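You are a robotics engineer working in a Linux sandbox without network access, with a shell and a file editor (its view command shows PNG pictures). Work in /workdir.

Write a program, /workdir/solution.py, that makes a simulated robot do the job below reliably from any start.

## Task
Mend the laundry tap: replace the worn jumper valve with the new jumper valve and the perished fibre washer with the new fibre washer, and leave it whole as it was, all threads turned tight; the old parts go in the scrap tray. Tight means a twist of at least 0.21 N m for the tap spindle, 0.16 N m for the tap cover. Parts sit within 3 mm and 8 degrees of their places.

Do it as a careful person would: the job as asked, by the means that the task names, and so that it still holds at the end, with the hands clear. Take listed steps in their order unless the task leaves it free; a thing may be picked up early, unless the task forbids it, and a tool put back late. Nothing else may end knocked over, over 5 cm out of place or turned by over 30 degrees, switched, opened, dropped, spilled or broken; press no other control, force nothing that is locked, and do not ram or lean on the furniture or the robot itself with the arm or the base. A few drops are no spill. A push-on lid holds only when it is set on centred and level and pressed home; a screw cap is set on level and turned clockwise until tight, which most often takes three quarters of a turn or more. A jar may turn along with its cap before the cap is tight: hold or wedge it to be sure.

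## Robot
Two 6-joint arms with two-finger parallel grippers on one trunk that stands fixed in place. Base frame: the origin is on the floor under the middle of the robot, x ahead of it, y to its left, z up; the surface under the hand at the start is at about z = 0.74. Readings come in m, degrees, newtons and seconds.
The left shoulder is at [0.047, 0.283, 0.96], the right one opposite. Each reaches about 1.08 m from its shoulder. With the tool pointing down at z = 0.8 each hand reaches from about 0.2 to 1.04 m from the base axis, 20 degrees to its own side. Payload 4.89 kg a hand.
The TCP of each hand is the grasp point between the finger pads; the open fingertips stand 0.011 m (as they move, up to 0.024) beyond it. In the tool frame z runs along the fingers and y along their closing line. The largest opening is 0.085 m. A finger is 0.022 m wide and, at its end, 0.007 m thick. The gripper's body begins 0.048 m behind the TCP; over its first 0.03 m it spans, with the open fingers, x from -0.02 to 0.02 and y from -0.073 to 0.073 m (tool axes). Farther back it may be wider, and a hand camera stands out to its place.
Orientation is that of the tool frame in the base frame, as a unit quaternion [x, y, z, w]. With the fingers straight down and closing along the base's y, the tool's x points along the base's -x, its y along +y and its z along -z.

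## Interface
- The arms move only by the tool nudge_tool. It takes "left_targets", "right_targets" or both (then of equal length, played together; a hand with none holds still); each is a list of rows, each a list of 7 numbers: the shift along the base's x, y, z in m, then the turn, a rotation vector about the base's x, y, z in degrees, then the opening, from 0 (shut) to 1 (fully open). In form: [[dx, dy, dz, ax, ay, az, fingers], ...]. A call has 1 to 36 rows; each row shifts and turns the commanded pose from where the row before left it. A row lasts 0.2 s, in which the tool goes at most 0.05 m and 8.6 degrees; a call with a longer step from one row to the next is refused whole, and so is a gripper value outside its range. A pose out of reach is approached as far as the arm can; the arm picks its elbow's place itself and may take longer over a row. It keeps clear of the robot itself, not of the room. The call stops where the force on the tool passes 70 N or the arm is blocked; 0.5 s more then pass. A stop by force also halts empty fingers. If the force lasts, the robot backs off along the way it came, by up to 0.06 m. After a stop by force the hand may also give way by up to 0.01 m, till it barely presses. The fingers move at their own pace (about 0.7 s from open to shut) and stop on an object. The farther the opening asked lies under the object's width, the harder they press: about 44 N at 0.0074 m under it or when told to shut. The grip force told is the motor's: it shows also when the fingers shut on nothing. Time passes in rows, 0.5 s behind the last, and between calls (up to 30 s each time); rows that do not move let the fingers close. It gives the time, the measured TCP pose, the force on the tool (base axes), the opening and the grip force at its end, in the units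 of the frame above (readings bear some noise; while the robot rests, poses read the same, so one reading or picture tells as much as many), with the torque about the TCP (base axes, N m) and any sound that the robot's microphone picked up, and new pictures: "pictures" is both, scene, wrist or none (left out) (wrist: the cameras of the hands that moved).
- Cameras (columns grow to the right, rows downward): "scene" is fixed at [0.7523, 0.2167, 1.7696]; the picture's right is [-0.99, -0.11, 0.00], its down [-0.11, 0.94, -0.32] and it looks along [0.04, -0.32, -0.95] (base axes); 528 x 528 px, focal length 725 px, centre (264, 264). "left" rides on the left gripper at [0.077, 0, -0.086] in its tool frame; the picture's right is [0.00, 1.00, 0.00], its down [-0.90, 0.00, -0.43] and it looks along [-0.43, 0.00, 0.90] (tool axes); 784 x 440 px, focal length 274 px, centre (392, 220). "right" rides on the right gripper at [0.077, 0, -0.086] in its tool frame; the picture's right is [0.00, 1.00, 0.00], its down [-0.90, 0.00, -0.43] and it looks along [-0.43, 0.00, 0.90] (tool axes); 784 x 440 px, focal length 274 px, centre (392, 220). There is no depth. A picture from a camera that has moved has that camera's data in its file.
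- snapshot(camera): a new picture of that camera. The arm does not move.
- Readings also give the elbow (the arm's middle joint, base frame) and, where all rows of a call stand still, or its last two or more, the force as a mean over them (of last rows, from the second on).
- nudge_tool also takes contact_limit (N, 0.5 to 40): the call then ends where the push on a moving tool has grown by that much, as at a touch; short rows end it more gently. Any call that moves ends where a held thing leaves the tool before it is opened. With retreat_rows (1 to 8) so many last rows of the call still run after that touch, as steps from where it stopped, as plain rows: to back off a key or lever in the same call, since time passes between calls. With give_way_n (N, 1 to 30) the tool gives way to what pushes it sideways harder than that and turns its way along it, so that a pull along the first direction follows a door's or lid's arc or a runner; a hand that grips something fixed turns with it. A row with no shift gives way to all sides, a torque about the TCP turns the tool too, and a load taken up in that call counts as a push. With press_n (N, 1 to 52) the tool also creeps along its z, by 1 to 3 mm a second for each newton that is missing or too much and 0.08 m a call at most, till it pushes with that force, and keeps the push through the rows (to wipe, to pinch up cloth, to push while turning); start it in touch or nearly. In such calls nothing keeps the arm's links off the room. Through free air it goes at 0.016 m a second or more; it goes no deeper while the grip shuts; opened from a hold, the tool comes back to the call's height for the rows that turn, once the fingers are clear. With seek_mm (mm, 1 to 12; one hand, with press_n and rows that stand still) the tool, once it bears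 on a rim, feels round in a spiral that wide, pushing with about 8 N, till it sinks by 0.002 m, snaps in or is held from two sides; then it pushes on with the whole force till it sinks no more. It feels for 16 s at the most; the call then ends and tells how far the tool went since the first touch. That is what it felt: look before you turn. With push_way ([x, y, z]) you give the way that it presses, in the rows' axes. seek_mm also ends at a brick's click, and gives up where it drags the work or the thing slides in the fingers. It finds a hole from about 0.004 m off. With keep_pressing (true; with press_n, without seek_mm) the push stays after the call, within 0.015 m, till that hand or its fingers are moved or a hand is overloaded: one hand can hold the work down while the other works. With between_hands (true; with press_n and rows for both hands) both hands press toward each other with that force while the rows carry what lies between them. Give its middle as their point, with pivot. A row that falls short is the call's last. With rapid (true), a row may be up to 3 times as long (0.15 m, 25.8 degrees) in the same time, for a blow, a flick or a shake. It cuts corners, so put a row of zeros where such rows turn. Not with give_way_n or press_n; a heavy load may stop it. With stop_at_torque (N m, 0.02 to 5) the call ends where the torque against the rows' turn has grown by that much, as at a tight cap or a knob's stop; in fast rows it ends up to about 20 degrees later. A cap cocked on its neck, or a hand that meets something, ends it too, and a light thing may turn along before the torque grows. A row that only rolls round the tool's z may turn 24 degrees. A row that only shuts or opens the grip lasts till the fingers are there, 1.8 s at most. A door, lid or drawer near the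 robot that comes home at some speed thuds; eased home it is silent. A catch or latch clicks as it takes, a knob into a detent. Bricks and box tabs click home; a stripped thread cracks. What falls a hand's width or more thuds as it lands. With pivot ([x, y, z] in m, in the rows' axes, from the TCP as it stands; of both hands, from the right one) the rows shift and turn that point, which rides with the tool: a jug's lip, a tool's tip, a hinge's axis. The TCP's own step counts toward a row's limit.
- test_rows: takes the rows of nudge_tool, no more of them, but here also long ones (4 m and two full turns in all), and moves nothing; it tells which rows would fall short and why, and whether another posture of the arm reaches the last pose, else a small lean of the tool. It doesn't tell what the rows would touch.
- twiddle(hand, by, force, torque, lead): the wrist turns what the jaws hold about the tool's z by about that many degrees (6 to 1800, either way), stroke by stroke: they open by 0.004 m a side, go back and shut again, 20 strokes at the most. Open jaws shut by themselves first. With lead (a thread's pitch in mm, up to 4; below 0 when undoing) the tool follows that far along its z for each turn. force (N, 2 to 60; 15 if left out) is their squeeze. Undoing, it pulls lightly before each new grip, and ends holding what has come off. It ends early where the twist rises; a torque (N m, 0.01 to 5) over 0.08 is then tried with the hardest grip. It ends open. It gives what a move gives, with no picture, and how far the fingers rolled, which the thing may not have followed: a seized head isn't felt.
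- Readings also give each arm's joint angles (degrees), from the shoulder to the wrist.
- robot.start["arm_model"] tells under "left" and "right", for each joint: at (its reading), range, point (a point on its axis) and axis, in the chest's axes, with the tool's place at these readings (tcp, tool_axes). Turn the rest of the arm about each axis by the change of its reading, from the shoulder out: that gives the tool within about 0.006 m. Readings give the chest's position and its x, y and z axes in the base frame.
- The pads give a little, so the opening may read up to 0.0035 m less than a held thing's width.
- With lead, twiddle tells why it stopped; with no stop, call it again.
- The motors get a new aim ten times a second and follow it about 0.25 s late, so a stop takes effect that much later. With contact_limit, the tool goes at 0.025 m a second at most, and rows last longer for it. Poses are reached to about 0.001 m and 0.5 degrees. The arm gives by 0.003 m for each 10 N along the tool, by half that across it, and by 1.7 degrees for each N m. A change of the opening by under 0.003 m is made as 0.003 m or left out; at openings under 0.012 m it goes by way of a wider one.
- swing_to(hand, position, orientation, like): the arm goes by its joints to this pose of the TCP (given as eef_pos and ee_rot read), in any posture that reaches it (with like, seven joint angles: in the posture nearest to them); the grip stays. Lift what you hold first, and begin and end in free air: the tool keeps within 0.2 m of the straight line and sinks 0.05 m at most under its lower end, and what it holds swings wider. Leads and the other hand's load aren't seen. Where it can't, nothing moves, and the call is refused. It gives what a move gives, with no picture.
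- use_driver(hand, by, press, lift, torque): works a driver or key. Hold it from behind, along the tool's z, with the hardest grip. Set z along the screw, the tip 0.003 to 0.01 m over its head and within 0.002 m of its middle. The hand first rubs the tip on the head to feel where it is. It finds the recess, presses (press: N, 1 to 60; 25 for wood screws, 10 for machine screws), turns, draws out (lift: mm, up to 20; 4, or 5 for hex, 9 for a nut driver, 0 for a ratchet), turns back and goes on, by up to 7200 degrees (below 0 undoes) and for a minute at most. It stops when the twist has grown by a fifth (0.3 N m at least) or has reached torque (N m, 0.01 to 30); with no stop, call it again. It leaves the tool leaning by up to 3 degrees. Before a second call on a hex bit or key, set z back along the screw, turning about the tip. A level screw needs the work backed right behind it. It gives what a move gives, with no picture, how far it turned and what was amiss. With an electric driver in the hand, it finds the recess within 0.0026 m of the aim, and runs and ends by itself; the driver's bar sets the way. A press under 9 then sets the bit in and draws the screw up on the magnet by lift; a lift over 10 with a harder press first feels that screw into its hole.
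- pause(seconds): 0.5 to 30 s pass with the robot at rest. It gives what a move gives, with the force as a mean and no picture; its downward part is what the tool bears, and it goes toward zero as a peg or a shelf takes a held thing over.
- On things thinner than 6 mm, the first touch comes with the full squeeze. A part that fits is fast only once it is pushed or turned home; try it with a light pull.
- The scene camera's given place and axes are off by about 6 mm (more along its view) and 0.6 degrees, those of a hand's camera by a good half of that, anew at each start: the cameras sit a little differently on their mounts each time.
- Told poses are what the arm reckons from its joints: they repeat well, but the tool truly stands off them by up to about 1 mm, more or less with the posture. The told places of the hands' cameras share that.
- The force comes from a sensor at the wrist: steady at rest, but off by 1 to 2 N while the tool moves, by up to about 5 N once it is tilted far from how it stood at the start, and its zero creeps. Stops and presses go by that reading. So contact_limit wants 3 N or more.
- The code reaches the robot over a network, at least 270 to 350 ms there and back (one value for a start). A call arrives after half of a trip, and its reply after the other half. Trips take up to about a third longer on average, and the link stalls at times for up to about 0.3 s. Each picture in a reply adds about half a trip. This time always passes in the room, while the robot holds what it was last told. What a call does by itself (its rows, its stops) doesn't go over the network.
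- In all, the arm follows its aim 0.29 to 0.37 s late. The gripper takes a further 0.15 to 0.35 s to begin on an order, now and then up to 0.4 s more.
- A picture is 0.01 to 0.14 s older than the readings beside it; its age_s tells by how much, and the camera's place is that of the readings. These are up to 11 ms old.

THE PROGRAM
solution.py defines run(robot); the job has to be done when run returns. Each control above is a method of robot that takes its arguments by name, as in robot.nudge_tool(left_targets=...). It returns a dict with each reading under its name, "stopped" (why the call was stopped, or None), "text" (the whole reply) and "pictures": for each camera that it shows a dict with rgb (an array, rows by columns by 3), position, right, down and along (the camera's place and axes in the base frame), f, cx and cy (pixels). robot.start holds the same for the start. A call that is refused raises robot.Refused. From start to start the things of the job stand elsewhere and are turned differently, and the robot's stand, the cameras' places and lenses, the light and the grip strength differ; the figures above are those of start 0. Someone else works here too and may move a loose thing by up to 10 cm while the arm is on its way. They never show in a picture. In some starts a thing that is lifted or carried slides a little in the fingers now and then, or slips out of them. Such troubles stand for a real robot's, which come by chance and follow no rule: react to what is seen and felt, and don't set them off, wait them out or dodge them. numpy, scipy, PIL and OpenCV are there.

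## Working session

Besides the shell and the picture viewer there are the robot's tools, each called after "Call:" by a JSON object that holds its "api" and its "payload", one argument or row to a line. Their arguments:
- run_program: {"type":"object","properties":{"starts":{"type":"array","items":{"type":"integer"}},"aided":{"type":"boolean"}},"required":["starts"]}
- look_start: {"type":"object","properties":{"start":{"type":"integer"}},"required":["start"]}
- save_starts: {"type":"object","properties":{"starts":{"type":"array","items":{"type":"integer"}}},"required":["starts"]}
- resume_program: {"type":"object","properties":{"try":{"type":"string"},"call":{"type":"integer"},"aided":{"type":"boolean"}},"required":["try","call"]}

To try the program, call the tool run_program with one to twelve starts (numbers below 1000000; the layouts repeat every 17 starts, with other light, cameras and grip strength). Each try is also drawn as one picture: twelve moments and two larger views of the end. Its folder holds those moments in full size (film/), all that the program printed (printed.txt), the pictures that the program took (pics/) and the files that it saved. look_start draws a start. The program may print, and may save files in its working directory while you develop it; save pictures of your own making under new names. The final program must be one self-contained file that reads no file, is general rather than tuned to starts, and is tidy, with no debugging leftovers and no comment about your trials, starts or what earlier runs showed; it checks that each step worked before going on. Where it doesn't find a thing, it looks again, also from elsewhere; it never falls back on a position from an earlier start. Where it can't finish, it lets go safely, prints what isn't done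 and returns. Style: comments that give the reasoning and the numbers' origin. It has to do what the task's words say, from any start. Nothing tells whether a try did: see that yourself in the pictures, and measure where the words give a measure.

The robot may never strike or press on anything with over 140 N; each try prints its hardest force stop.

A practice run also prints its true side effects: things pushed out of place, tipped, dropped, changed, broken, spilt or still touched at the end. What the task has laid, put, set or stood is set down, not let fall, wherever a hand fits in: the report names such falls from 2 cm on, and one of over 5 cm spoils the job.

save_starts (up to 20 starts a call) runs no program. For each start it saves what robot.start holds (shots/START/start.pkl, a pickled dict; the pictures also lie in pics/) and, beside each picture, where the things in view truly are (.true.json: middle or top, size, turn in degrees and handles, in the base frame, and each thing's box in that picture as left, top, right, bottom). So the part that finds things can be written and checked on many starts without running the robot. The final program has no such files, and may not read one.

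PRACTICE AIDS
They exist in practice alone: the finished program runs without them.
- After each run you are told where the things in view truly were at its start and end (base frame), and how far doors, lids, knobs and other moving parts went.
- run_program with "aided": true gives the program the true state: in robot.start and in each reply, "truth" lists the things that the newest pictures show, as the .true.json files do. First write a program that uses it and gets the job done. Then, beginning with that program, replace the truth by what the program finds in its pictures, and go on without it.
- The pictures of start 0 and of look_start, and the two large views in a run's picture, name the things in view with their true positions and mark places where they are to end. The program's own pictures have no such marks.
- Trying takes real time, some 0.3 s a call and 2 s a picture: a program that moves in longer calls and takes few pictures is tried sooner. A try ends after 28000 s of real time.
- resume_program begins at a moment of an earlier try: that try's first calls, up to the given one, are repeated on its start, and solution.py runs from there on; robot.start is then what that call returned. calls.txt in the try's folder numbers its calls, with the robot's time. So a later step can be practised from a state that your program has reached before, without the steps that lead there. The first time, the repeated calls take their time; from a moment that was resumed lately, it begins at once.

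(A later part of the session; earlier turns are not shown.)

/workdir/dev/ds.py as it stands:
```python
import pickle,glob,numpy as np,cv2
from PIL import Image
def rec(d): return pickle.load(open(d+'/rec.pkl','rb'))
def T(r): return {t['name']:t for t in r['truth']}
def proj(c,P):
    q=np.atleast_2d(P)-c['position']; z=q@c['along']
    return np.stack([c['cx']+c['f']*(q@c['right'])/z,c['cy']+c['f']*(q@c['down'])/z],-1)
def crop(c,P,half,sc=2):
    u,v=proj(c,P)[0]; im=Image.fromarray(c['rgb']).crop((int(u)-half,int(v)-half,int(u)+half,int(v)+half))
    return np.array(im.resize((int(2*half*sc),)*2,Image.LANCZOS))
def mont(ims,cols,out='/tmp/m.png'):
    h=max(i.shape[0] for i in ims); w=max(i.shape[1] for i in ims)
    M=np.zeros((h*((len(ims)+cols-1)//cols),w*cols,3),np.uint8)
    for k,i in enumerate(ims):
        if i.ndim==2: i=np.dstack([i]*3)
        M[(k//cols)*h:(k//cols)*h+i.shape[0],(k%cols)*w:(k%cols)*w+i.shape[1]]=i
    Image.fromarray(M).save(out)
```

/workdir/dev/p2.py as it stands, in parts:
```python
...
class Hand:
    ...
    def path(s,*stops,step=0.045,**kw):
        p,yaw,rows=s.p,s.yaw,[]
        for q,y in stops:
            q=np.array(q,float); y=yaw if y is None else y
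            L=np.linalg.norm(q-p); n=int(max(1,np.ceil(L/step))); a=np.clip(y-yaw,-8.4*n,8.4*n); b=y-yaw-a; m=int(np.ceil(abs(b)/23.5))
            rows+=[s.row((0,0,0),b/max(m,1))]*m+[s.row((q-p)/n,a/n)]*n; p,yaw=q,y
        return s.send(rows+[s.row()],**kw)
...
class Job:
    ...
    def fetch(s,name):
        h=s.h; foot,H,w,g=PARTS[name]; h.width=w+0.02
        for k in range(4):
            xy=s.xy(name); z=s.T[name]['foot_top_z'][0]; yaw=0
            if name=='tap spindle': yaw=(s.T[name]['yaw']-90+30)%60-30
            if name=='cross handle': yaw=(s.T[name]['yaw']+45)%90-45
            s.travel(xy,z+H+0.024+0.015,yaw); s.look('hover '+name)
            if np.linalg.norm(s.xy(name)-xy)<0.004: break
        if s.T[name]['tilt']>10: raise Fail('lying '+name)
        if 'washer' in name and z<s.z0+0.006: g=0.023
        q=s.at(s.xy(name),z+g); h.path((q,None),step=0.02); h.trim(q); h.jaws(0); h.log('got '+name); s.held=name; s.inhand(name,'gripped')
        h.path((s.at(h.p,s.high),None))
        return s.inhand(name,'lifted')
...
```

```bash
cd /workdir; for d in runs/025_*; do echo == $d; grep -E "LOST|FAIL|STOP|LODGE|END" $d/log.txt | sed "s/'size': \[[^]]*\], //; s/'name': //; s/'centre': //; s/'foot_top_z'//" | cut -c1-120; done
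```

```text
== runs/025_start121
END {'tap button', [0.67, -0.265, 0.758], 'yaw': -160.0, 'tilt': 86, : [0.746, 0.77]}
END {'cross handle', [0.663, -0.222, 0.759], 'yaw': 137.0, 'tilt': 0, : [0.749, 0.769]}
END {'tap cover', [0.667, -0.069, 0.775], 'yaw': 112.0, 'tilt': 90, : [0.739, 0.811]}
END {'tap spindle', [0.654, -0.252, 0.767], 'yaw': 121.0, 'tilt': 85, : [0.747, 0.788]}
END {'worn jumper valve', [0.638, -0.192, 0.755], 'yaw': 82.0, 'tilt': 101, : [0.741, 0.769]}
END {'perished fibre washer', [0.627, -0.222, 0.75], 'yaw': 60.0, 'tilt': 180, : [0.749, 0.752]}
END {'jumper valve', [0.706, -0.256, 0.755], 'yaw': -115.0, 'tilt': 101, : [0.741, 0.77]}
END {'fibre washer', [0.652, -0.139, 0.75], 'yaw': -170.0, 'tilt': 0, : [0.749, 0.752]}
== runs/025_start122
 325.9 LOST [0.6196, -0.16, 0.9393] yaw 90.0 F [-0.1, -0.1, 0.3] Tz -0.01 w 0.0 26.0  
   LOST {'tap spindle', [0.82, -0.118, 0.864], 'yaw': -117.0, 'tilt': 0, : [0.83, 0.898]}
== runs/025_start123
 192.1 LOST [0.8232, -0.1663, 0.8867] yaw -150.3 F [-6.4, 4.0, 12.2] Tz 0.01 w 0.0347 38.3  ['stops so far: 2, the harde
   LOST {'tap spindle', [0.82, -0.168, 0.858], 'yaw': -180.0, 'tilt': 0, : [0.824, 0.892]}
FAIL undo
== runs/025_start125
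LODGE {'tap cover', [0.82, -0.167, 0.848], 'yaw': -122.0, 'tilt': 8, : [0.82, 0.876]}
END {'tap button', [0.654, -0.189, 0.755], 'yaw': 165.0, 'tilt': 0, : [0.749, 0.761]}
END {'cross handle', [0.626, -0.096, 0.759], 'yaw': -105.0, 'tilt': 180, : [0.749, 0.769]}
END {'tap cover', [0.82, -0.167, 0.848], 'yaw': -122.0, 'tilt': 8, : [0.82, 0.876]}
== runs/025_start126
LODGE {'tap cover', [0.82, -0.218, 0.844], 'yaw': -124.0, 'tilt': 0, : [0.821, 0.867]}
END {'tap button', [0.529, -0.258, 0.758], 'yaw': -142.0, 'tilt': 86, : [0.746, 0.77]}
END {'cross handle', [0.608, -0.152, 0.759], 'yaw': -39.0, 'tilt': 0, : [0.749, 0.769]}
END {'tap cover', [0.82, -0.218, 0.844], 'yaw': -124.0, 'tilt': 0, : [0.821, 0.867]}
== runs/025_start127
LODGE {'cross handle', [0.82, -0.118, 0.875], 'yaw': -177.0, 'tilt': 0, : [0.865, 0.885]}
END {'tap button', [0.562, -0.177, 0.755], 'yaw': 164.0, 'tilt': 0, : [0.749, 0.761]}
END {'cross handle', [0.82, -0.118, 0.875], 'yaw': -177.0, 'tilt': 0, : [0.865, 0.885]}
== runs/025_start128
END {'tap button', [0.623, -0.227, 0.755], 'yaw': -174.0, 'tilt': 0, : [0.749, 0.761]}
END {'cross handle', [0.657, -0.145, 0.759], 'yaw': 161.0, 'tilt': 0, : [0.749, 0.769]}
END {'tap cover', [0.691, -0.207, 0.775], 'yaw': 3.0, 'tilt': 90, : [0.739, 0.811]}
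END {'tap spindle', [0.535, -0.287, 0.772], 'yaw': -115.0, 'tilt': 79, : [0.751, 0.793]}
END {'worn jumper valve', [0.59, -0.22, 0.759], 'yaw': 160.0, 'tilt': 101, : [0.745, 0.774]}
END {'perished fibre washer', [0.685, -0.15, 0.76], 'yaw': 105.0, 'tilt': 29, : [0.749, 0.77]}
END {'jumper valve', [0.688, -0.369, 0.746], 'yaw': -163.0, 'tilt': 101, : [0.731, 0.762]}
END {'fibre washer', [0.602, -0.185, 0.764], 'yaw': 138.0, 'tilt': 48, : [0.748, 0.78]}
== runs/025_start129
LODGE {'tap spindle', [0.788, -0.089, 0.768], 'yaw': 33.0, 'tilt': 79, : [0.74, 0.795]}
END {'tap button', [0.714, -0.211, 0.758], 'yaw': -5.0, 'tilt': 87, : [0.746, 0.77]}
END {'cross handle', [0.668, -0.217, 0.759], 'yaw': -137.0, 'tilt': 0, : [0.749, 0.769]}
END {'tap cover', [0.713, -0.177, 0.774], 'yaw': 113.0, 'tilt': 90, : [0.737, 0.811]}
END {'tap spindle', [0.788, -0.089, 0.768], 'yaw': 33.0, 'tilt': 79, : [0.74, 0.795]}
== runs/025_start130
END {'tap button', [0.668, -0.162, 0.755], 'yaw': 123.0, 'tilt': 0, : [0.749, 0.761]}
END {'cross handle', [0.6, -0.107, 0.759], 'yaw': 52.0, 'tilt': 180, : [0.749, 0.769]}
END {'tap cover', [0.647, -0.209, 0.772], 'yaw': 140.0, 'tilt': 0, : [0.749, 0.795]}
END {'tap spindle', [0.609, -0.145, 0.772], 'yaw': 10.0, 'tilt': 67, : [0.745, 0.798]}
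END {'worn jumper valve', [0.64, -0.18, 0.755], 'yaw': -78.0, 'tilt': 101, : [0.741, 0.77]}
END {'perished fibre washer', [0.577, -0.188, 0.754], 'yaw': -40.0, 'tilt': 180, : [0.753, 0.756]}
END {'jumper valve', [0.636, -0.093, 0.755], 'yaw': 75.0, 'tilt': 101, : [0.739, 0.771]}
END {'fibre washer', [0.549, -0.164, 0.754], 'yaw': -141.0, 'tilt': 0, : [0.753, 0.756]}
== runs/025_start131
LODGE {'perished fibre washer', [0.82, -0.119, 0.831], 'yaw': -180.0, 'tilt': 0, : [0.83, 0.833]}
END {'tap button', [0.64, -0.133, 0.755], 'yaw': 159.0, 'tilt': 0, : [0.749, 0.761]}
END {'cross handle', [0.708, -0.127, 0.759], 'yaw': -147.0, 'tilt': 0, : [0.749, 0.769]}
END {'tap cover', [0.76, -0.305, 0.765], 'yaw': 97.0, 'tilt': 90, : [0.733, 0.797]}
END {'tap spindle', [0.615, -0.064, 0.763], 'yaw': 9.0, 'tilt': 90, : [0.742, 0.785]}
END {'worn jumper valve', [0.659, -0.151, 0.755], 'yaw': -142.0, 'tilt': 101, : [0.742, 0.769]}
END {'perished fibre washer', [0.895, 0.841, 0.019], 'yaw': 86.0, 'tilt': 90, : [-0.006, 0.043]}
== runs/025_start132
LODGE {'worn jumper valve', [0.82, -0.117, 0.833], 'yaw': -164.0, 'tilt': 0, : [0.815, 0.851]}
END {'tap button', [0.583, -0.095, 0.755], 'yaw': -147.0, 'tilt': 0, : [0.749, 0.761]}
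END {'cross handle', [0.69, -0.1, 0.763], 'yaw': -140.0, 'tilt': 180, : [0.753, 0.773]}
END {'tap cover', [0.535, 0.86, 0.025], 'yaw': 100.0, 'tilt': 90, : [-0.007, 0.057]}
END {'tap spindle', [0.655, -0.175, 0.763], 'yaw': -39.0, 'tilt': 90, : [0.749, 0.778]}
END {'worn jumper valve', [0.82, -0.117, 0.833], 'yaw': -164.0, 'tilt': 0, : [0.815, 0.851]}
== runs/025_start134
END {'tap button', [0.724, -0.197, 0.755], 'yaw': -16.0, 'tilt': 180, : [0.749, 0.761]}
END {'cross handle', [0.655, -0.169, 0.759], 'yaw': 126.0, 'tilt': 0, : [0.749, 0.769]}
END {'tap cover', [0.551, -0.201, 0.772], 'yaw': 114.0, 'tilt': 0, : [0.749, 0.795]}
END {'tap spindle', [0.622, -0.142, 0.763], 'yaw': 158.0, 'tilt': 90, : [0.742, 0.785]}
END {'worn jumper valve', [0.652, -0.218, 0.755], 'yaw': 156.0, 'tilt': 101, : [0.742, 0.768]}
END {'perished fibre washer', [0.693, -0.23, 0.75], 'yaw': 73.0, 'tilt': 180, : [0.749, 0.752]}
END {'jumper valve', [0.481, -0.162, 0.757], 'yaw': 99.0, 'tilt': 54, : [0.738, 0.777]}
END {'fibre washer', [0.556, -0.121, 0.764], 'yaw': -173.0, 'tilt': 20, : [0.755, 0.774]}
```

```bash
cd /workdir; grep -v "^       {" runs/025_start122/log.txt | sed -n '18,50p' | cut -c1-210; echo; sed -n '5,22p' runs/025_start123/log.txt | cut -c1-210; tail -25 runs/025_start122/calls.txt | cut -c1-160 | head -12
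python - <<'EOF'
import sys; sys.path.insert(0,'dev')
from ds import *
R=rec('runs/025_start122')
mont([r['pic']['rgb'][0:440,172:612] for r in R if r['tag'].startswith('hand')],3)
mont([cv2.resize(r['pic']['rgb'][0:330,227:557],None,fx=1.2,fy=1.2,interpolation=cv2.INTER_CUBIC) for t in ('side ','below') for r in R if r['tag'].startswith(t)],4,'/tmp/n.png')
EOF
```

```text
       lifted tap button [ 0.1 -0.4 -1.4] tilt 0 
       arrived tap button [ 0.2 -0.1 -1.8] tilt 0 SLID
 114.7 set tap button [0.7001, -0.1078, 0.7729] yaw 0.0 F [0.0, 0.3, 0.5] Tz -0.01 w 0.0176 43.8 stopped in row 4 (right hand): the force on the tool changed by as much as was asked; the  
 125.7 grip cross handle [0.8198, -0.1177, 0.8863] yaw -0.0 F [0.5, 0.2, -0.1] Tz -0.01 w 0.0579 43.5  
       gripped cross handle [-0.2 -0.3  0.3] tilt 0 
   spot cross handle [-0.12 -0.09] 0.031
       lifted cross handle [-0.5 -0.1  0.4] tilt 0 
       arrived cross handle [0.5 0.5 1.4] tilt 0 
 146.9 set cross handle [0.7001, -0.2086, 0.7714] yaw -0.1 F [0.3, -0.1, 1.0] Tz 0.0 w 0.0579 44.2 stopped in row 4 (right hand): the force on the tool changed by as much as was asked; the  
 160.8 grip tap cover [0.8202, -0.118, 0.8501] yaw -150.0 F [0.5, -0.8, 0.3] Tz 0.0 w 0.052 42.8  
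       gripped tap cover [-0.2 -0.1  0.1] tilt 0 
 165.3 undo 0 [0.8201, -0.1184, 0.8516] yaw 150.1 F [0.2, -0.2, -5.7] Tz -0.06 w 0.052 43.3  
 180.2 undo 1 [0.8198, -0.118, 0.8537] yaw 150.0 F [0.2, -0.2, -5.6] Tz -0.07 w 0.052 43.6  
 194.4 undo 2 [0.8204, -0.1184, 0.8544] yaw 150.0 F [-0.1, -0.1, -6.6] Tz -0.06 w 0.052 43.2  
 209.4 undo 3 [0.8206, -0.1183, 0.8558] yaw 150.0 F [3.3, -2.6, -6.6] Tz -0.06 w 0.052 43.7  
 223.9 undo 4 [0.8204, -0.1181, 0.8586] yaw 149.8 F [0.3, 0.2, -1.2] Tz -0.02 w 0.052 43.7  
 225.1 pull [0.8204, -0.1179, 0.8615] yaw 149.6 F [0.4, -0.4, -1.6] Tz -0.04 w 0.052 43.4  
   spot tap cover [ 0.04 -0.11] 0.031
       lifted tap cover [-0.3  0.2  0.9] tilt 1 
       arrived tap cover [ 0.3 -0.1  0.9] tilt 1 
 245.8 set tap cover [0.8607, -0.2276, 0.7848] yaw -0.0 F [0.4, -0.7, 0.4] Tz -0.01 w 0.052 42.9 stopped in row 4 (right hand): the force on the tool changed by as much as was asked; the  
 257.8 grip tap spindle [0.8199, -0.1181, 0.8596] yaw -149.9 F [-2.2, 3.5, 1.0] Tz 0.11 w 0.0285 43.8  
       gripped tap spindle [ 0.1 -0.   0.1] tilt 0 
 262.3 undo 0 [0.8201, -0.1181, 0.8609] yaw 150.0 F [-0.9, -1.9, -5.5] Tz -0.04 w 0.0285 43.9  
 273.0 undo 1 [0.8199, -0.1181, 0.8615] yaw 149.7 F [-0.3, -0.6, -6.2] Tz -0.05 w 0.0285 43.7  
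 283.2 undo 2 [0.8201, -0.1181, 0.8629] yaw 149.9 F [-0.5, -0.4, -6.9] Tz -0.04 w 0.0285 44.1  
 297.3 undo 3 [0.8194, -0.1179, 0.8641] yaw 149.8 F [0.0, -1.2, -5.7] Tz -0.05 w 0.0285 44.2  
 311.8 undo 4 [0.8195, -0.1178, 0.8672] yaw 149.7 F [0.3, -0.2, -1.5] Tz -0.03 w 0.0285 43.6  
 313.0 pull [0.8199, -0.1178, 0.8704] yaw 149.6 F [0.5, -0.3, -1.7] Tz -0.02 w 0.0285 43.7  
   spot tap spindle [-0.04 -0.11] 0.031
       lifted tap spindle [ -42.  -200.4   73.8] tilt 0 SLID
 325.9 LOST [0.6196, -0.16, 0.9393] yaw 90.0 F [-0.1, -0.1, 0.3] Tz -0.01 w 0.0 26.0  
   LOST {'name': 'tap spindle', 'centre': [0.82, -0.118, 0.864], 'size': [0.029, 0.033, 0.068], 'yaw': -117.0, 'tilt': 0, 'foot_top_z': [0.83, 0.898]}

  82.6 grip cross handle [0.8197, -0.1678, 0.8869] yaw -0.1 F [-0.3, 0.3, 0.2] Tz 0.01 w 0.0581 38.8  
       gripped cross handle [-0.3 -0.2  0.9] tilt 0 
 109.1 grip tap cover [0.8203, -0.1682, 0.85] yaw -150.0 F [-1.0, 0.3, 0.1] Tz 0.02 w 0.0556 37.3  
       gripped tap cover [-0.2 -0.3  0. ] tilt 0 
 113.5 undo 0 [0.8204, -0.1678, 0.8531] yaw 150.2 F [0.4, 0.3, -0.1] Tz -0.05 w 0.0504 37.7  
 124.7 undo 1 [0.8203, -0.1678, 0.8552] yaw 150.1 F [0.2, 1.0, -2.7] Tz -0.02 w 0.0536 35.5  
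 125.8 pull [0.82, -0.1677, 0.8568] yaw 150.0 F [-0.2, 0.1, -6.4] Tz -0.01 w 0.0532 35.5  
 137.8 undo 2 [0.8201, -0.1681, 0.8597] yaw 150.0 F [-0.2, 3.2, -0.8] Tz -0.02 w 0.0584 35.0  
 139.0 pull [0.8199, -0.1681, 0.8619] yaw 149.7 F [-0.1, 0.9, -3.6] Tz -0.02 w 0.0584 35.4  
 151.8 undo 3 [0.8198, -0.1673, 0.8627] yaw 149.9 F [-0.6, -0.3, -5.7] Tz -0.01 w 0.0504 37.7  
 162.2 undo 4 [0.8205, -0.1678, 0.8658] yaw 149.9 F [0.0, 0.5, -0.4] Tz 0.01 w 0.0549 38.1  
 163.3 pull [0.8206, -0.1679, 0.8684] yaw 149.8 F [0.0, 0.1, -0.8] Tz -0.01 w 0.0549 37.6  
   MOVED cross handle [0.82, -0.168, 0.875] -> [0.664, -0.233, 0.897] 0 t 168.5
   MOVED cross handle [0.664, -0.233, 0.897] -> [0.658, -0.226, 0.885] 42 t 171.3
   MOVED cross handle [0.658, -0.226, 0.885] -> [0.592, -0.362, 0.75] 0 t 175.7
 192.1 grip tap spindle [0.8232, -0.1663, 0.8867] yaw -150.3 F [-6.4, 4.0, 12.2] Tz 0.01 w 0.0347 38.3  ['stops so far: 2, the hardest at 92 N']
       gripped tap spindle [-3.6 -0.1 27.2] tilt 0 SLID
 192.1 LOST [0.8232, -0.1663, 0.8867] yaw -150.3 F [-6.4, 4.0, 12.2] Tz 0.01 w 0.0347 38.3  ['stops so far: 2, the hardest at 92 N']
167 305.1 s nudge_tool
168 306.3 s nudge_tool
169 308.1 s nudge_tool
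170 311.8 s nudge_tool
171 313.0 s nudge_tool
172 314.8 s nudge_tool
173 315.1 s snapshot
174 315.8 s snapshot
175 318.4 s nudge_tool
176 320.9 s nudge_tool
177 321.3 s snapshot
178 324.1 s nudge_tool
```

View /tmp/m.png

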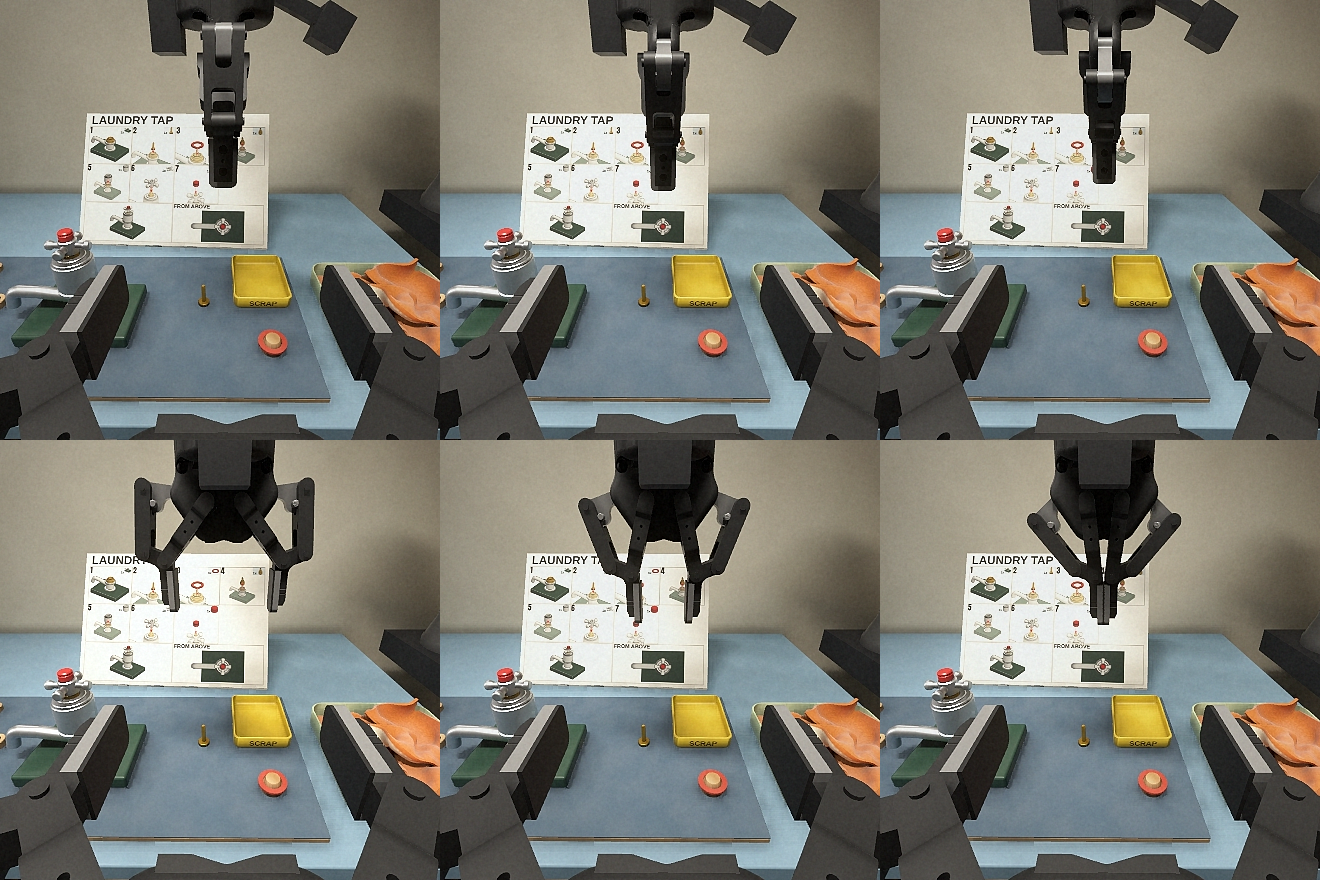

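View /tmp/n.png

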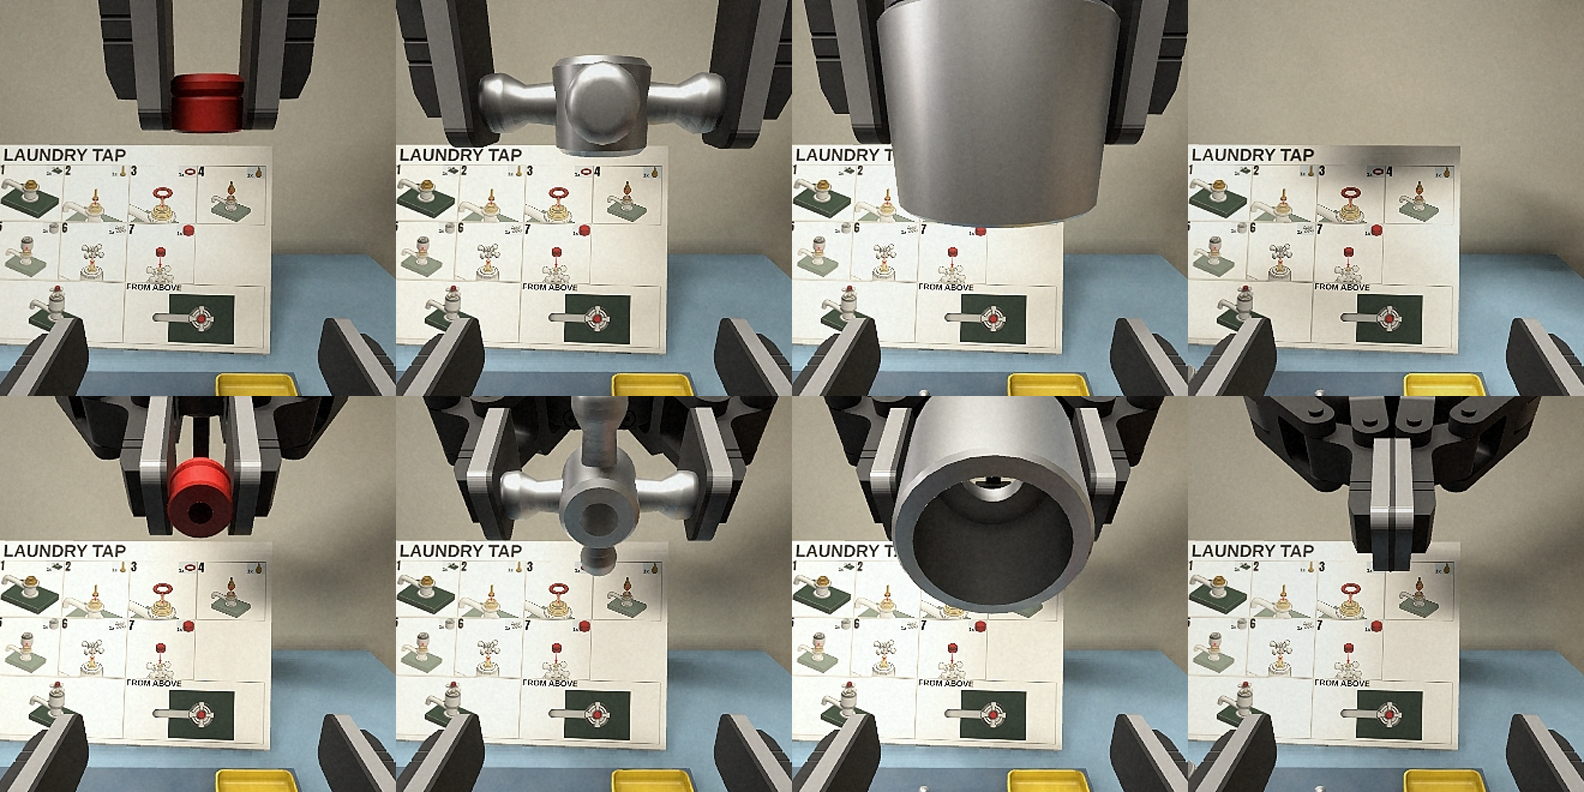

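```bash
cd /workdir; python - <<'EOF'
import sys; sys.path.insert(0,'dev')
from ds import *
ims=[]
for d,n in [(121,'tap button'),(134,'tap button'),(125,'cross handle'),(132,'cross handle'),(121,'tap cover'),(125,'tap cover'),(131,'tap spindle'),(129,'tap spindle'),(128,'tap spindle'),(128,'jumper valve'),(134,'jumper valve'),(130,'jumper valve'),(129,'worn jumper valve'),(131,'worn jumper valve'),(134,'fibre washer'),(134,'perished fibre washer')]:
    R=rec('runs/025_start%d'%d)
    for r in [r for r in R if r['tag']=='close '+n][:3]:
        c=[T(q)[n] for q in R if n in T(q)][-1]['centre']; dist=np.linalg.norm(c-r['pic']['position']); half=int(0.048*274/dist*(0.6 if 'valve' in n or 'button' in n else 1))
        ims.append(crop(r['pic'],c,half,85/half))
mont(ims,9)
EOF
```

```text
(no output)
```

View /tmp/m.png

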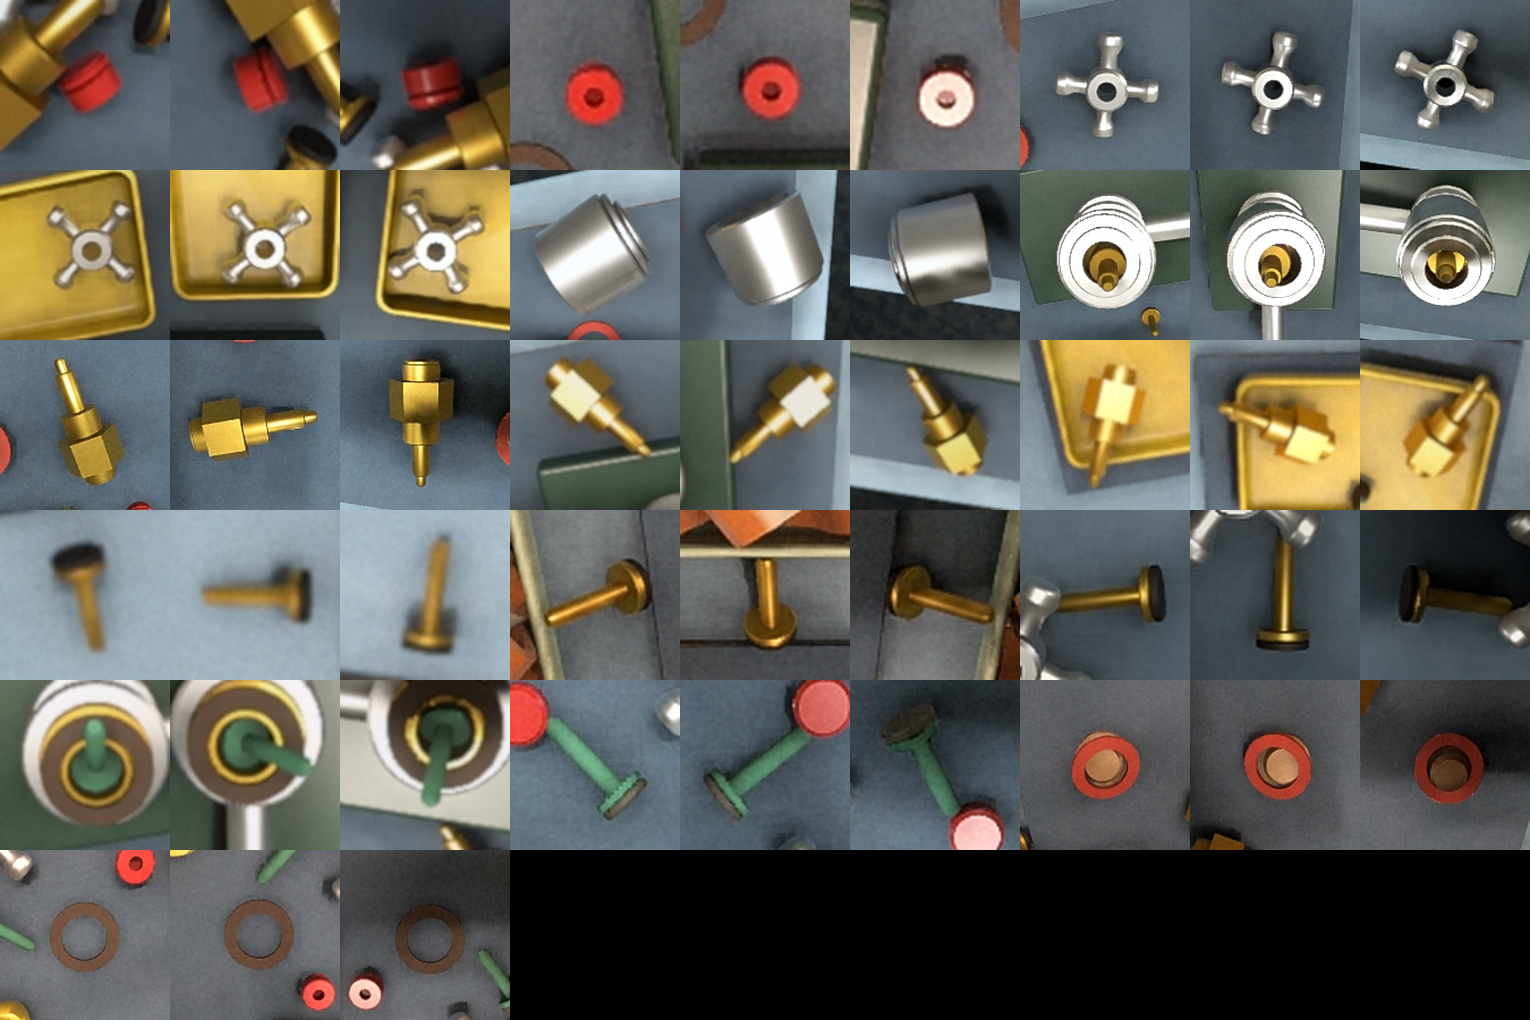

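```bash
cd /workdir; cat >> dev/ds.py <<'EOF'
def rect(c,o,ex,ey,hx,hy,ppm=7,grid=5):
    gx=np.arange(-hx*ppm,hx*ppm)/ppm; gy=np.arange(hy*ppm,-hy*ppm,-1)/ppm
    X,Y=np.meshgrid(gx,gy); P=np.array(o)+(X[...,None]*np.array(ex)+Y[...,None]*np.array(ey))/1000
    uv=(proj(c,P.reshape(-1,3))-0.5).reshape(*X.shape,2).astype(np.float32)
    im=cv2.remap(c['rgb'],uv[...,0],uv[...,1],cv2.INTER_CUBIC)
    for x in range(-(hx//grid)*grid,hx,grid):
        for y in range(-(hy//grid)*grid,hy,grid):
            u,v=int((x+hx)*ppm),int((hy-y)*ppm); im[max(v-1,0):v+1,max(u-1,0):u+1]=(0,255,0) if x and y else (255,0,255)
    return im
EOF
python - <<'EOF'
import sys; sys.path.insert(0,'dev')
from ds import *
R=rec('runs/025_start122'); ims=[]
for n,off in [('tap button',(-0.0,0)),('cross handle',(0,0)),('tap cover',(0,0))]:
    r=[r for r in R if r['tag']=='side '+n][0]; c=T(r)[n]['centre']; print(c,r['pic']['position'],r['p'])
    ims.append(rect(r['pic'],c,(-1,0,0),(0,0,1),36,36))
for d,n,k,ang in [(131,'tap spindle',0,None),(131,'tap spindle',1,None),(131,'worn jumper valve',0,None)]:
    R=rec('runs/025_start%d'%d); r=[r for r in R if r['tag']=='close '+n][k]; c=T(r)[n]['centre']; print(c,r['pic']['position'])
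    ims.append(rect(r['pic'],c,(1,0,0),(0,1,0),36,36))
mont(ims,3)
EOF
```

```text
[0.619, -0.05, 1.06] [0.6192 0.0401 1.0607] [ 0.6193 -0.0498  1.0791]
[0.62, -0.05, 1.059] [0.6192 0.0401 1.0606] [ 0.6199 -0.0504  1.0705]
[0.62, -0.05, 1.06] [0.6192 0.0403 1.0606] [ 0.6193 -0.0496  1.0723]
[0.615, -0.064, 0.763] [ 0.6234 -0.0186  0.9453]
[0.615, -0.064, 0.763] [ 0.5705 -0.0618  0.9453]
[0.659, -0.151, 0.755] [ 0.667  -0.1066  0.9443]
```

View /tmp/m.png

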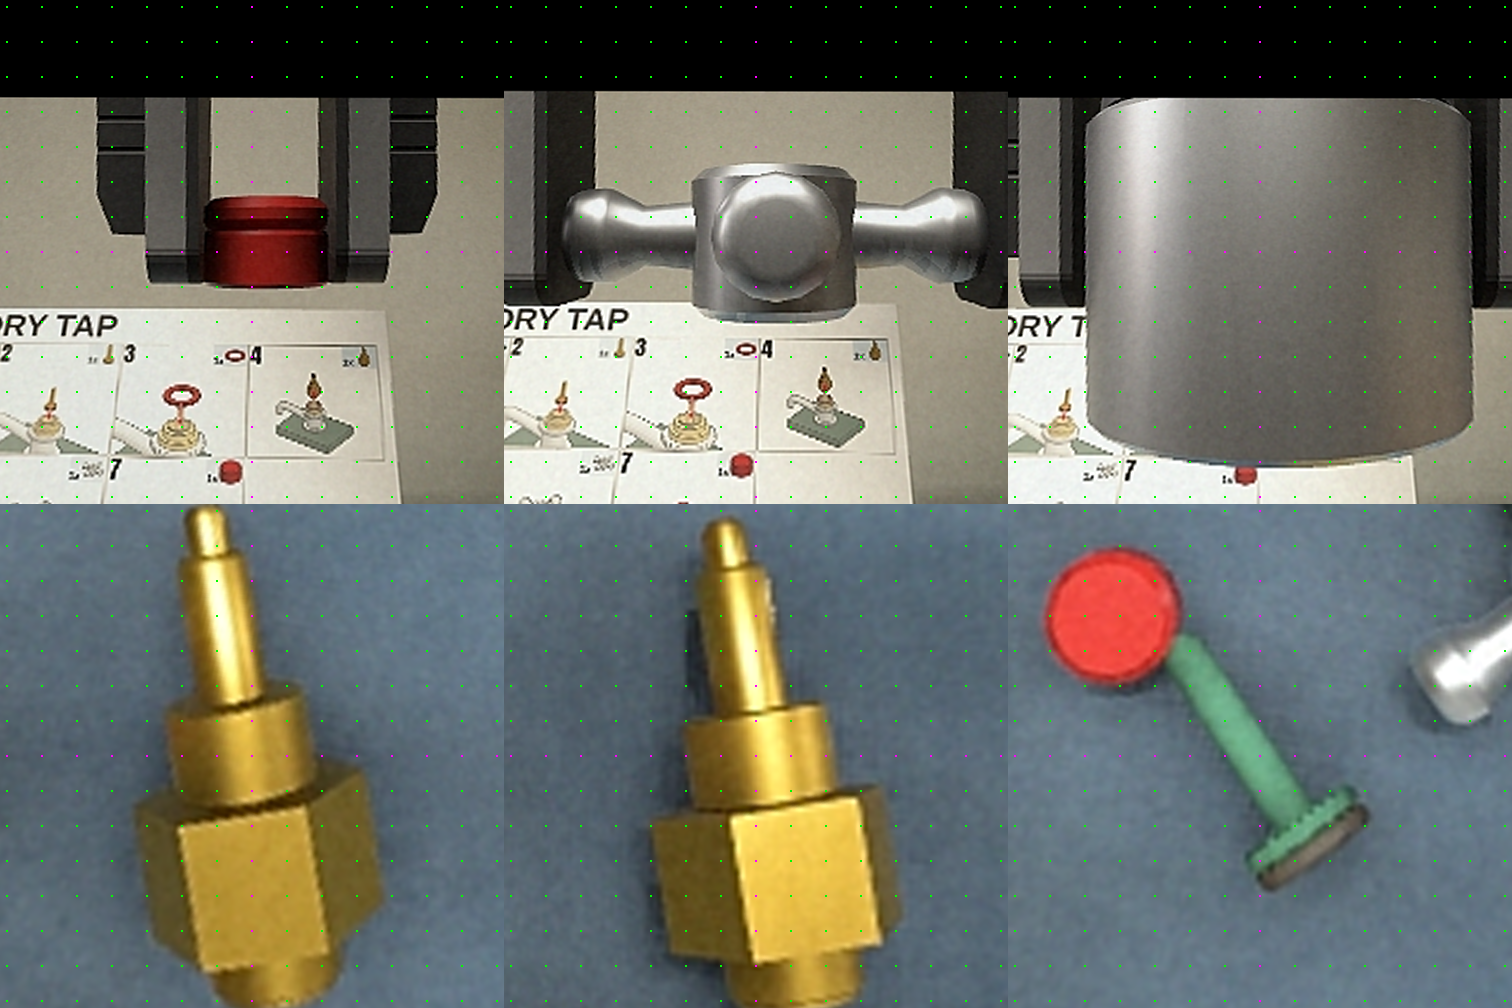

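```bash
mkdir -p /workdir/src && cd /workdir && cat > src/a_geometry.py <<'EOF'
from typing import NamedTuple

import cv2
import numpy as np
from scipy import ndimage
from scipy.spatial.transform import Rotation

MM = 0.001
X, Y, UP = np.eye(3)


# ---------------------------------------------------------------- geometry

def turn(vector):
    """Rotation matrix of a rotation vector in degrees."""
    return cv2.Rodrigues(np.radians(np.asarray(vector, float)))[0]


def turn_between(start, end):
    """Rotation vector (degrees, base axes) that takes one orientation to another."""
    return Rotation.from_matrix(end @ start.T).as_rotvec(degrees=True)


def unit(vector):
    return vector / (np.linalg.norm(vector, axis=-1, keepdims=True) + 1e-12)


def angle(a, b):
    return float(np.degrees(np.arccos(np.clip(unit(a) @ unit(b), -1, 1))))


def swing(start, end):
    """The shortest rotation from one direction to another."""
    axis = np.cross(start, end)
    return turn(angle(start, end) * (unit(axis) if np.linalg.norm(axis) > 1e-9 else X))


def apart(a, b):
    """Distance of two points, seen from above."""
    return float(np.hypot(*(a - b)[:2]))


def at_height(point, z):
    return np.array([point[0], point[1], z])


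class Pose(NamedTuple):
    R: np.ndarray = np.eye(3)
    p: np.ndarray = np.zeros(3)

    def __call__(self, points):
        return points @ self.R.T + self.p

    def __matmul__(self, other):
        return Pose(self.R @ other.R, self(other.p))

    def inverse(self):
        return Pose(self.R.T, -self.p @ self.R)

    def shifted(self, by):
        return Pose(self.R, self.p + by)

    @property
    def axis(self):
        return self.R[:, 2]

    @property
    def tilt(self):
        return angle(self.axis, UP)


class Lathe:
    """A body turned from an outline of (radius, height) corners in mm, listed anticlockwise.

    With 4 or 6 sides it is a prism, whose radii are measured to the flats. `longer` draws a
    four-sided one out to an oblong, by that many mm at each end of x and y.
    """
    CELL, BORDER = 0.25 * MM, 8

    def __init__(self, outline, sides=36, place=Pose(), longer=(0, 0)):
        self.outline, self.longer = np.array(outline) * MM, np.array(longer) * MM
        self.sides, self.place, self.back = sides, place, place.inverse()
        # Signed distance to the outline, as a picture in (radius, height).
        self.cell = max(self.CELL, np.ptp(self.outline, axis=0).max() / 400)
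        self.corner = self.outline.min(0) * [0, 1] - self.BORDER * self.cell
        cells = (self.outline - self.corner) / self.cell
        cells[self.outline[:, 0] == 0, 0] = 0
        solid = np.zeros(np.ceil(cells.max(0)).astype(int)[::-1] + self.BORDER, np.uint8)
        cv2.fillPoly(solid, [np.round(cells).astype(np.int32)], 1)
        outside, inside = (ndimage.distance_transform_edt(m) for m in (1 - solid, solid))
        self.field = (outside - np.maximum(inside - 1, 0)) * self.cell

    def distance(self, points):
        """Distance of points from the body, below zero inside it."""
        x, y, z = np.moveaxis(self.back(points), -1, 0)
        if self.sides == 4:
            r = np.maximum(np.maximum(abs(x) - self.longer[0], abs(y) - self.longer[1]), 0)
        elif self.sides == 6:
            r = np.maximum(abs(x), 0.5 * abs(x) + 0.866 * abs(y))
        else:
            r = np.hypot(x, y)
        u, v = (r - self.corner[0]) / self.cell + 0.5, (z - self.corner[1]) / self.cell + 0.5
        cu, cv = np.minimum(u, self.field.shape[1] - 1), np.clip(v, 0, self.field.shape[0] - 1)
        return self.field[cv.astype(int), cu.astype(int)] + np.hypot(u - cu, v - cv) * self.cell

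    def mesh(self):
        """Its edges as (start, end, one face's normal, the other's) and faces as (middle, area)."""
        around = (np.arange(self.sides) + 0.5) * 2 * np.pi / self.sides
        ring = np.column_stack([np.cos(around), np.sin(around)])
        ring /= np.cos(np.pi / self.sides) if self.sides < 8 else 1
        here = self.place(np.array([np.column_stack([r * ring + np.sign(r * ring) * self.longer,
                                                     np.full(self.sides, z)]) for r, z in self.outline]))
        beside, above = np.roll(here, -1, 1), np.roll(here, -1, 0)
        across = np.roll(above, -1, 1)
        area = np.cross(across - here, above - beside) / 2
        normal = unit(area)
        edges = np.concatenate([np.stack([here, beside, normal, np.roll(normal, 1, 0)], 2),
                                np.stack([here, above, normal, np.roll(normal, 1, 1)], 2)]).reshape(-1, 4, 3)
        real = np.linalg.norm(edges[:, 2:], axis=2).min(1) > 0.5
        faces = np.stack([(here + beside + above + across) / 4, area], 2).reshape(-1, 2, 3)
        return edges[real], faces[np.linalg.norm(faces[:, 1], axis=1) > 1e-9]


class Shape:
    """A union of lathes, with points along its edges (for pictures) and over its faces."""

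    def __init__(self, *lathes, spacing=2.5 * MM):
        self.lathes = lathes
        edges, faces = (np.concatenate(kind) for kind in zip(*(lathe.mesh() for lathe in lathes)))
        run = edges[:, 1] - edges[:, 0]
        count = np.maximum(np.round(np.linalg.norm(run, axis=1) / spacing), 1).astype(int)
        which = np.repeat(np.arange(len(edges)), count)
        share = np.concatenate([(np.arange(n) + 0.5) / n for n in count])
        points = edges[which, 0] + share[:, None] * run[which]
        outer = self.distance(points) > -0.6 * MM
        self.points, which = points[outer], which[outer]
        self.runs, self.normals = (run / count[:, None])[which], edges[which, 2:]
        # A bend of over 30 degrees shows from any side, a gentler one only as the outline.
        self.sharp = np.einsum("ij,ij->i", self.normals[:, 0], self.normals[:, 1]) < 0.866
        self.faces = faces[self.distance(faces[:, 0]) > -0.6 * MM]
        self.middle = (self.points.min(0) + self.points.max(0)) / 2
        self.radius = np.linalg.norm(self.points - self.middle, axis=1).max()

    def distance(self, points):
        return np.min([lathe.distance(points) for lathe in self.lathes], axis=0)


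def box(length, width, low, high, place=Pose()):
    half = min(length, width) / 2
    return Lathe([(0, low), (half, low), (half, high), (0, high)], 4, place, (length / 2 - half, width / 2 - half))


def level(height, bearing=0):
    """The place of a lathe that lies level at that height (mm) and points along that bearing."""
    return Pose(turn(bearing * UP) @ turn(90 * Y), height * MM * UP)
EOF
cat > dev/shapes0.py <<'EOF'
OUT=dict(
 button=[(0,7),(3,7),(3,0),(9,0),(9,11.2),(8.2,12),(0,12)],
 hub=[(5.3,0),(10.5,0),(11.5,1),(11.5,18.5),(10,20),(5.3,20)],
 arm=[(0,9),(4.4,9),(4.3,17.5),(6.3,23.5),(6.3,26),(5.5,28),(4,29),(0,29)],
 cover=[(21.5,0),(26,0),(26,38),(24,39.5),(24,42),(18,43),(18,46),(10.5,46),(10.5,40),(21.5,37)],
 shaft=[(0,27),(4,27),(4,0),(9.5,0),(9.5,40),(4.5,40),(4.5,61),(2.7,61),(2.7,67),(2,68),(0,68)],
 hexa=[(5,9),(14.5,9),(14.5,27),(5,27)],
 valve=[(0,0),(8.5,0),(8.5,2.5),(9,2.5),(9,5),(3.2,5),(3.2,35),(2.5,36),(0,36)],
 washer=[(12.3,0),(19,0),(19,3),(12.3,3)],
 body=[(0,18),(30,18),(30,24),(22,28),(22,62),(28,62),(28,66),(20,66),(20,76),(16,76),(16,81),(11.75,81),(11.75,83),(9.9,83),(9.9,66),(0,66)],
)
EOF
python - <<'EOF'
import sys; sys.path.insert(0,'dev')
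from ds import *
R=rec('runs/025_start122'); r=[r for r in R if r['tag'].startswith('hand')][0]
ims=[rect(r['pic'],(0.82,-0.118,0.81),(-1,0,0),(0,0,1),100,80,3,10)]
R=rec('runs/025_start130'); rs=[r for r in R if r['tag']=='survey1']
for k in (0,1): ims.append(rect(rs[k]['pic'],(0.82,-0.118,0.80),unit:=np.cross((0,0,1),rs[k]['pic']['position']-[0.82,-0.118,0.8])/np.linalg.norm((rs[k]['pic']['position']-[0.82,-0.118,0.8])[:2]),(0,0,1),70,80,3,10))
mont(ims,3)
EOF
```

```text
(no output)
```

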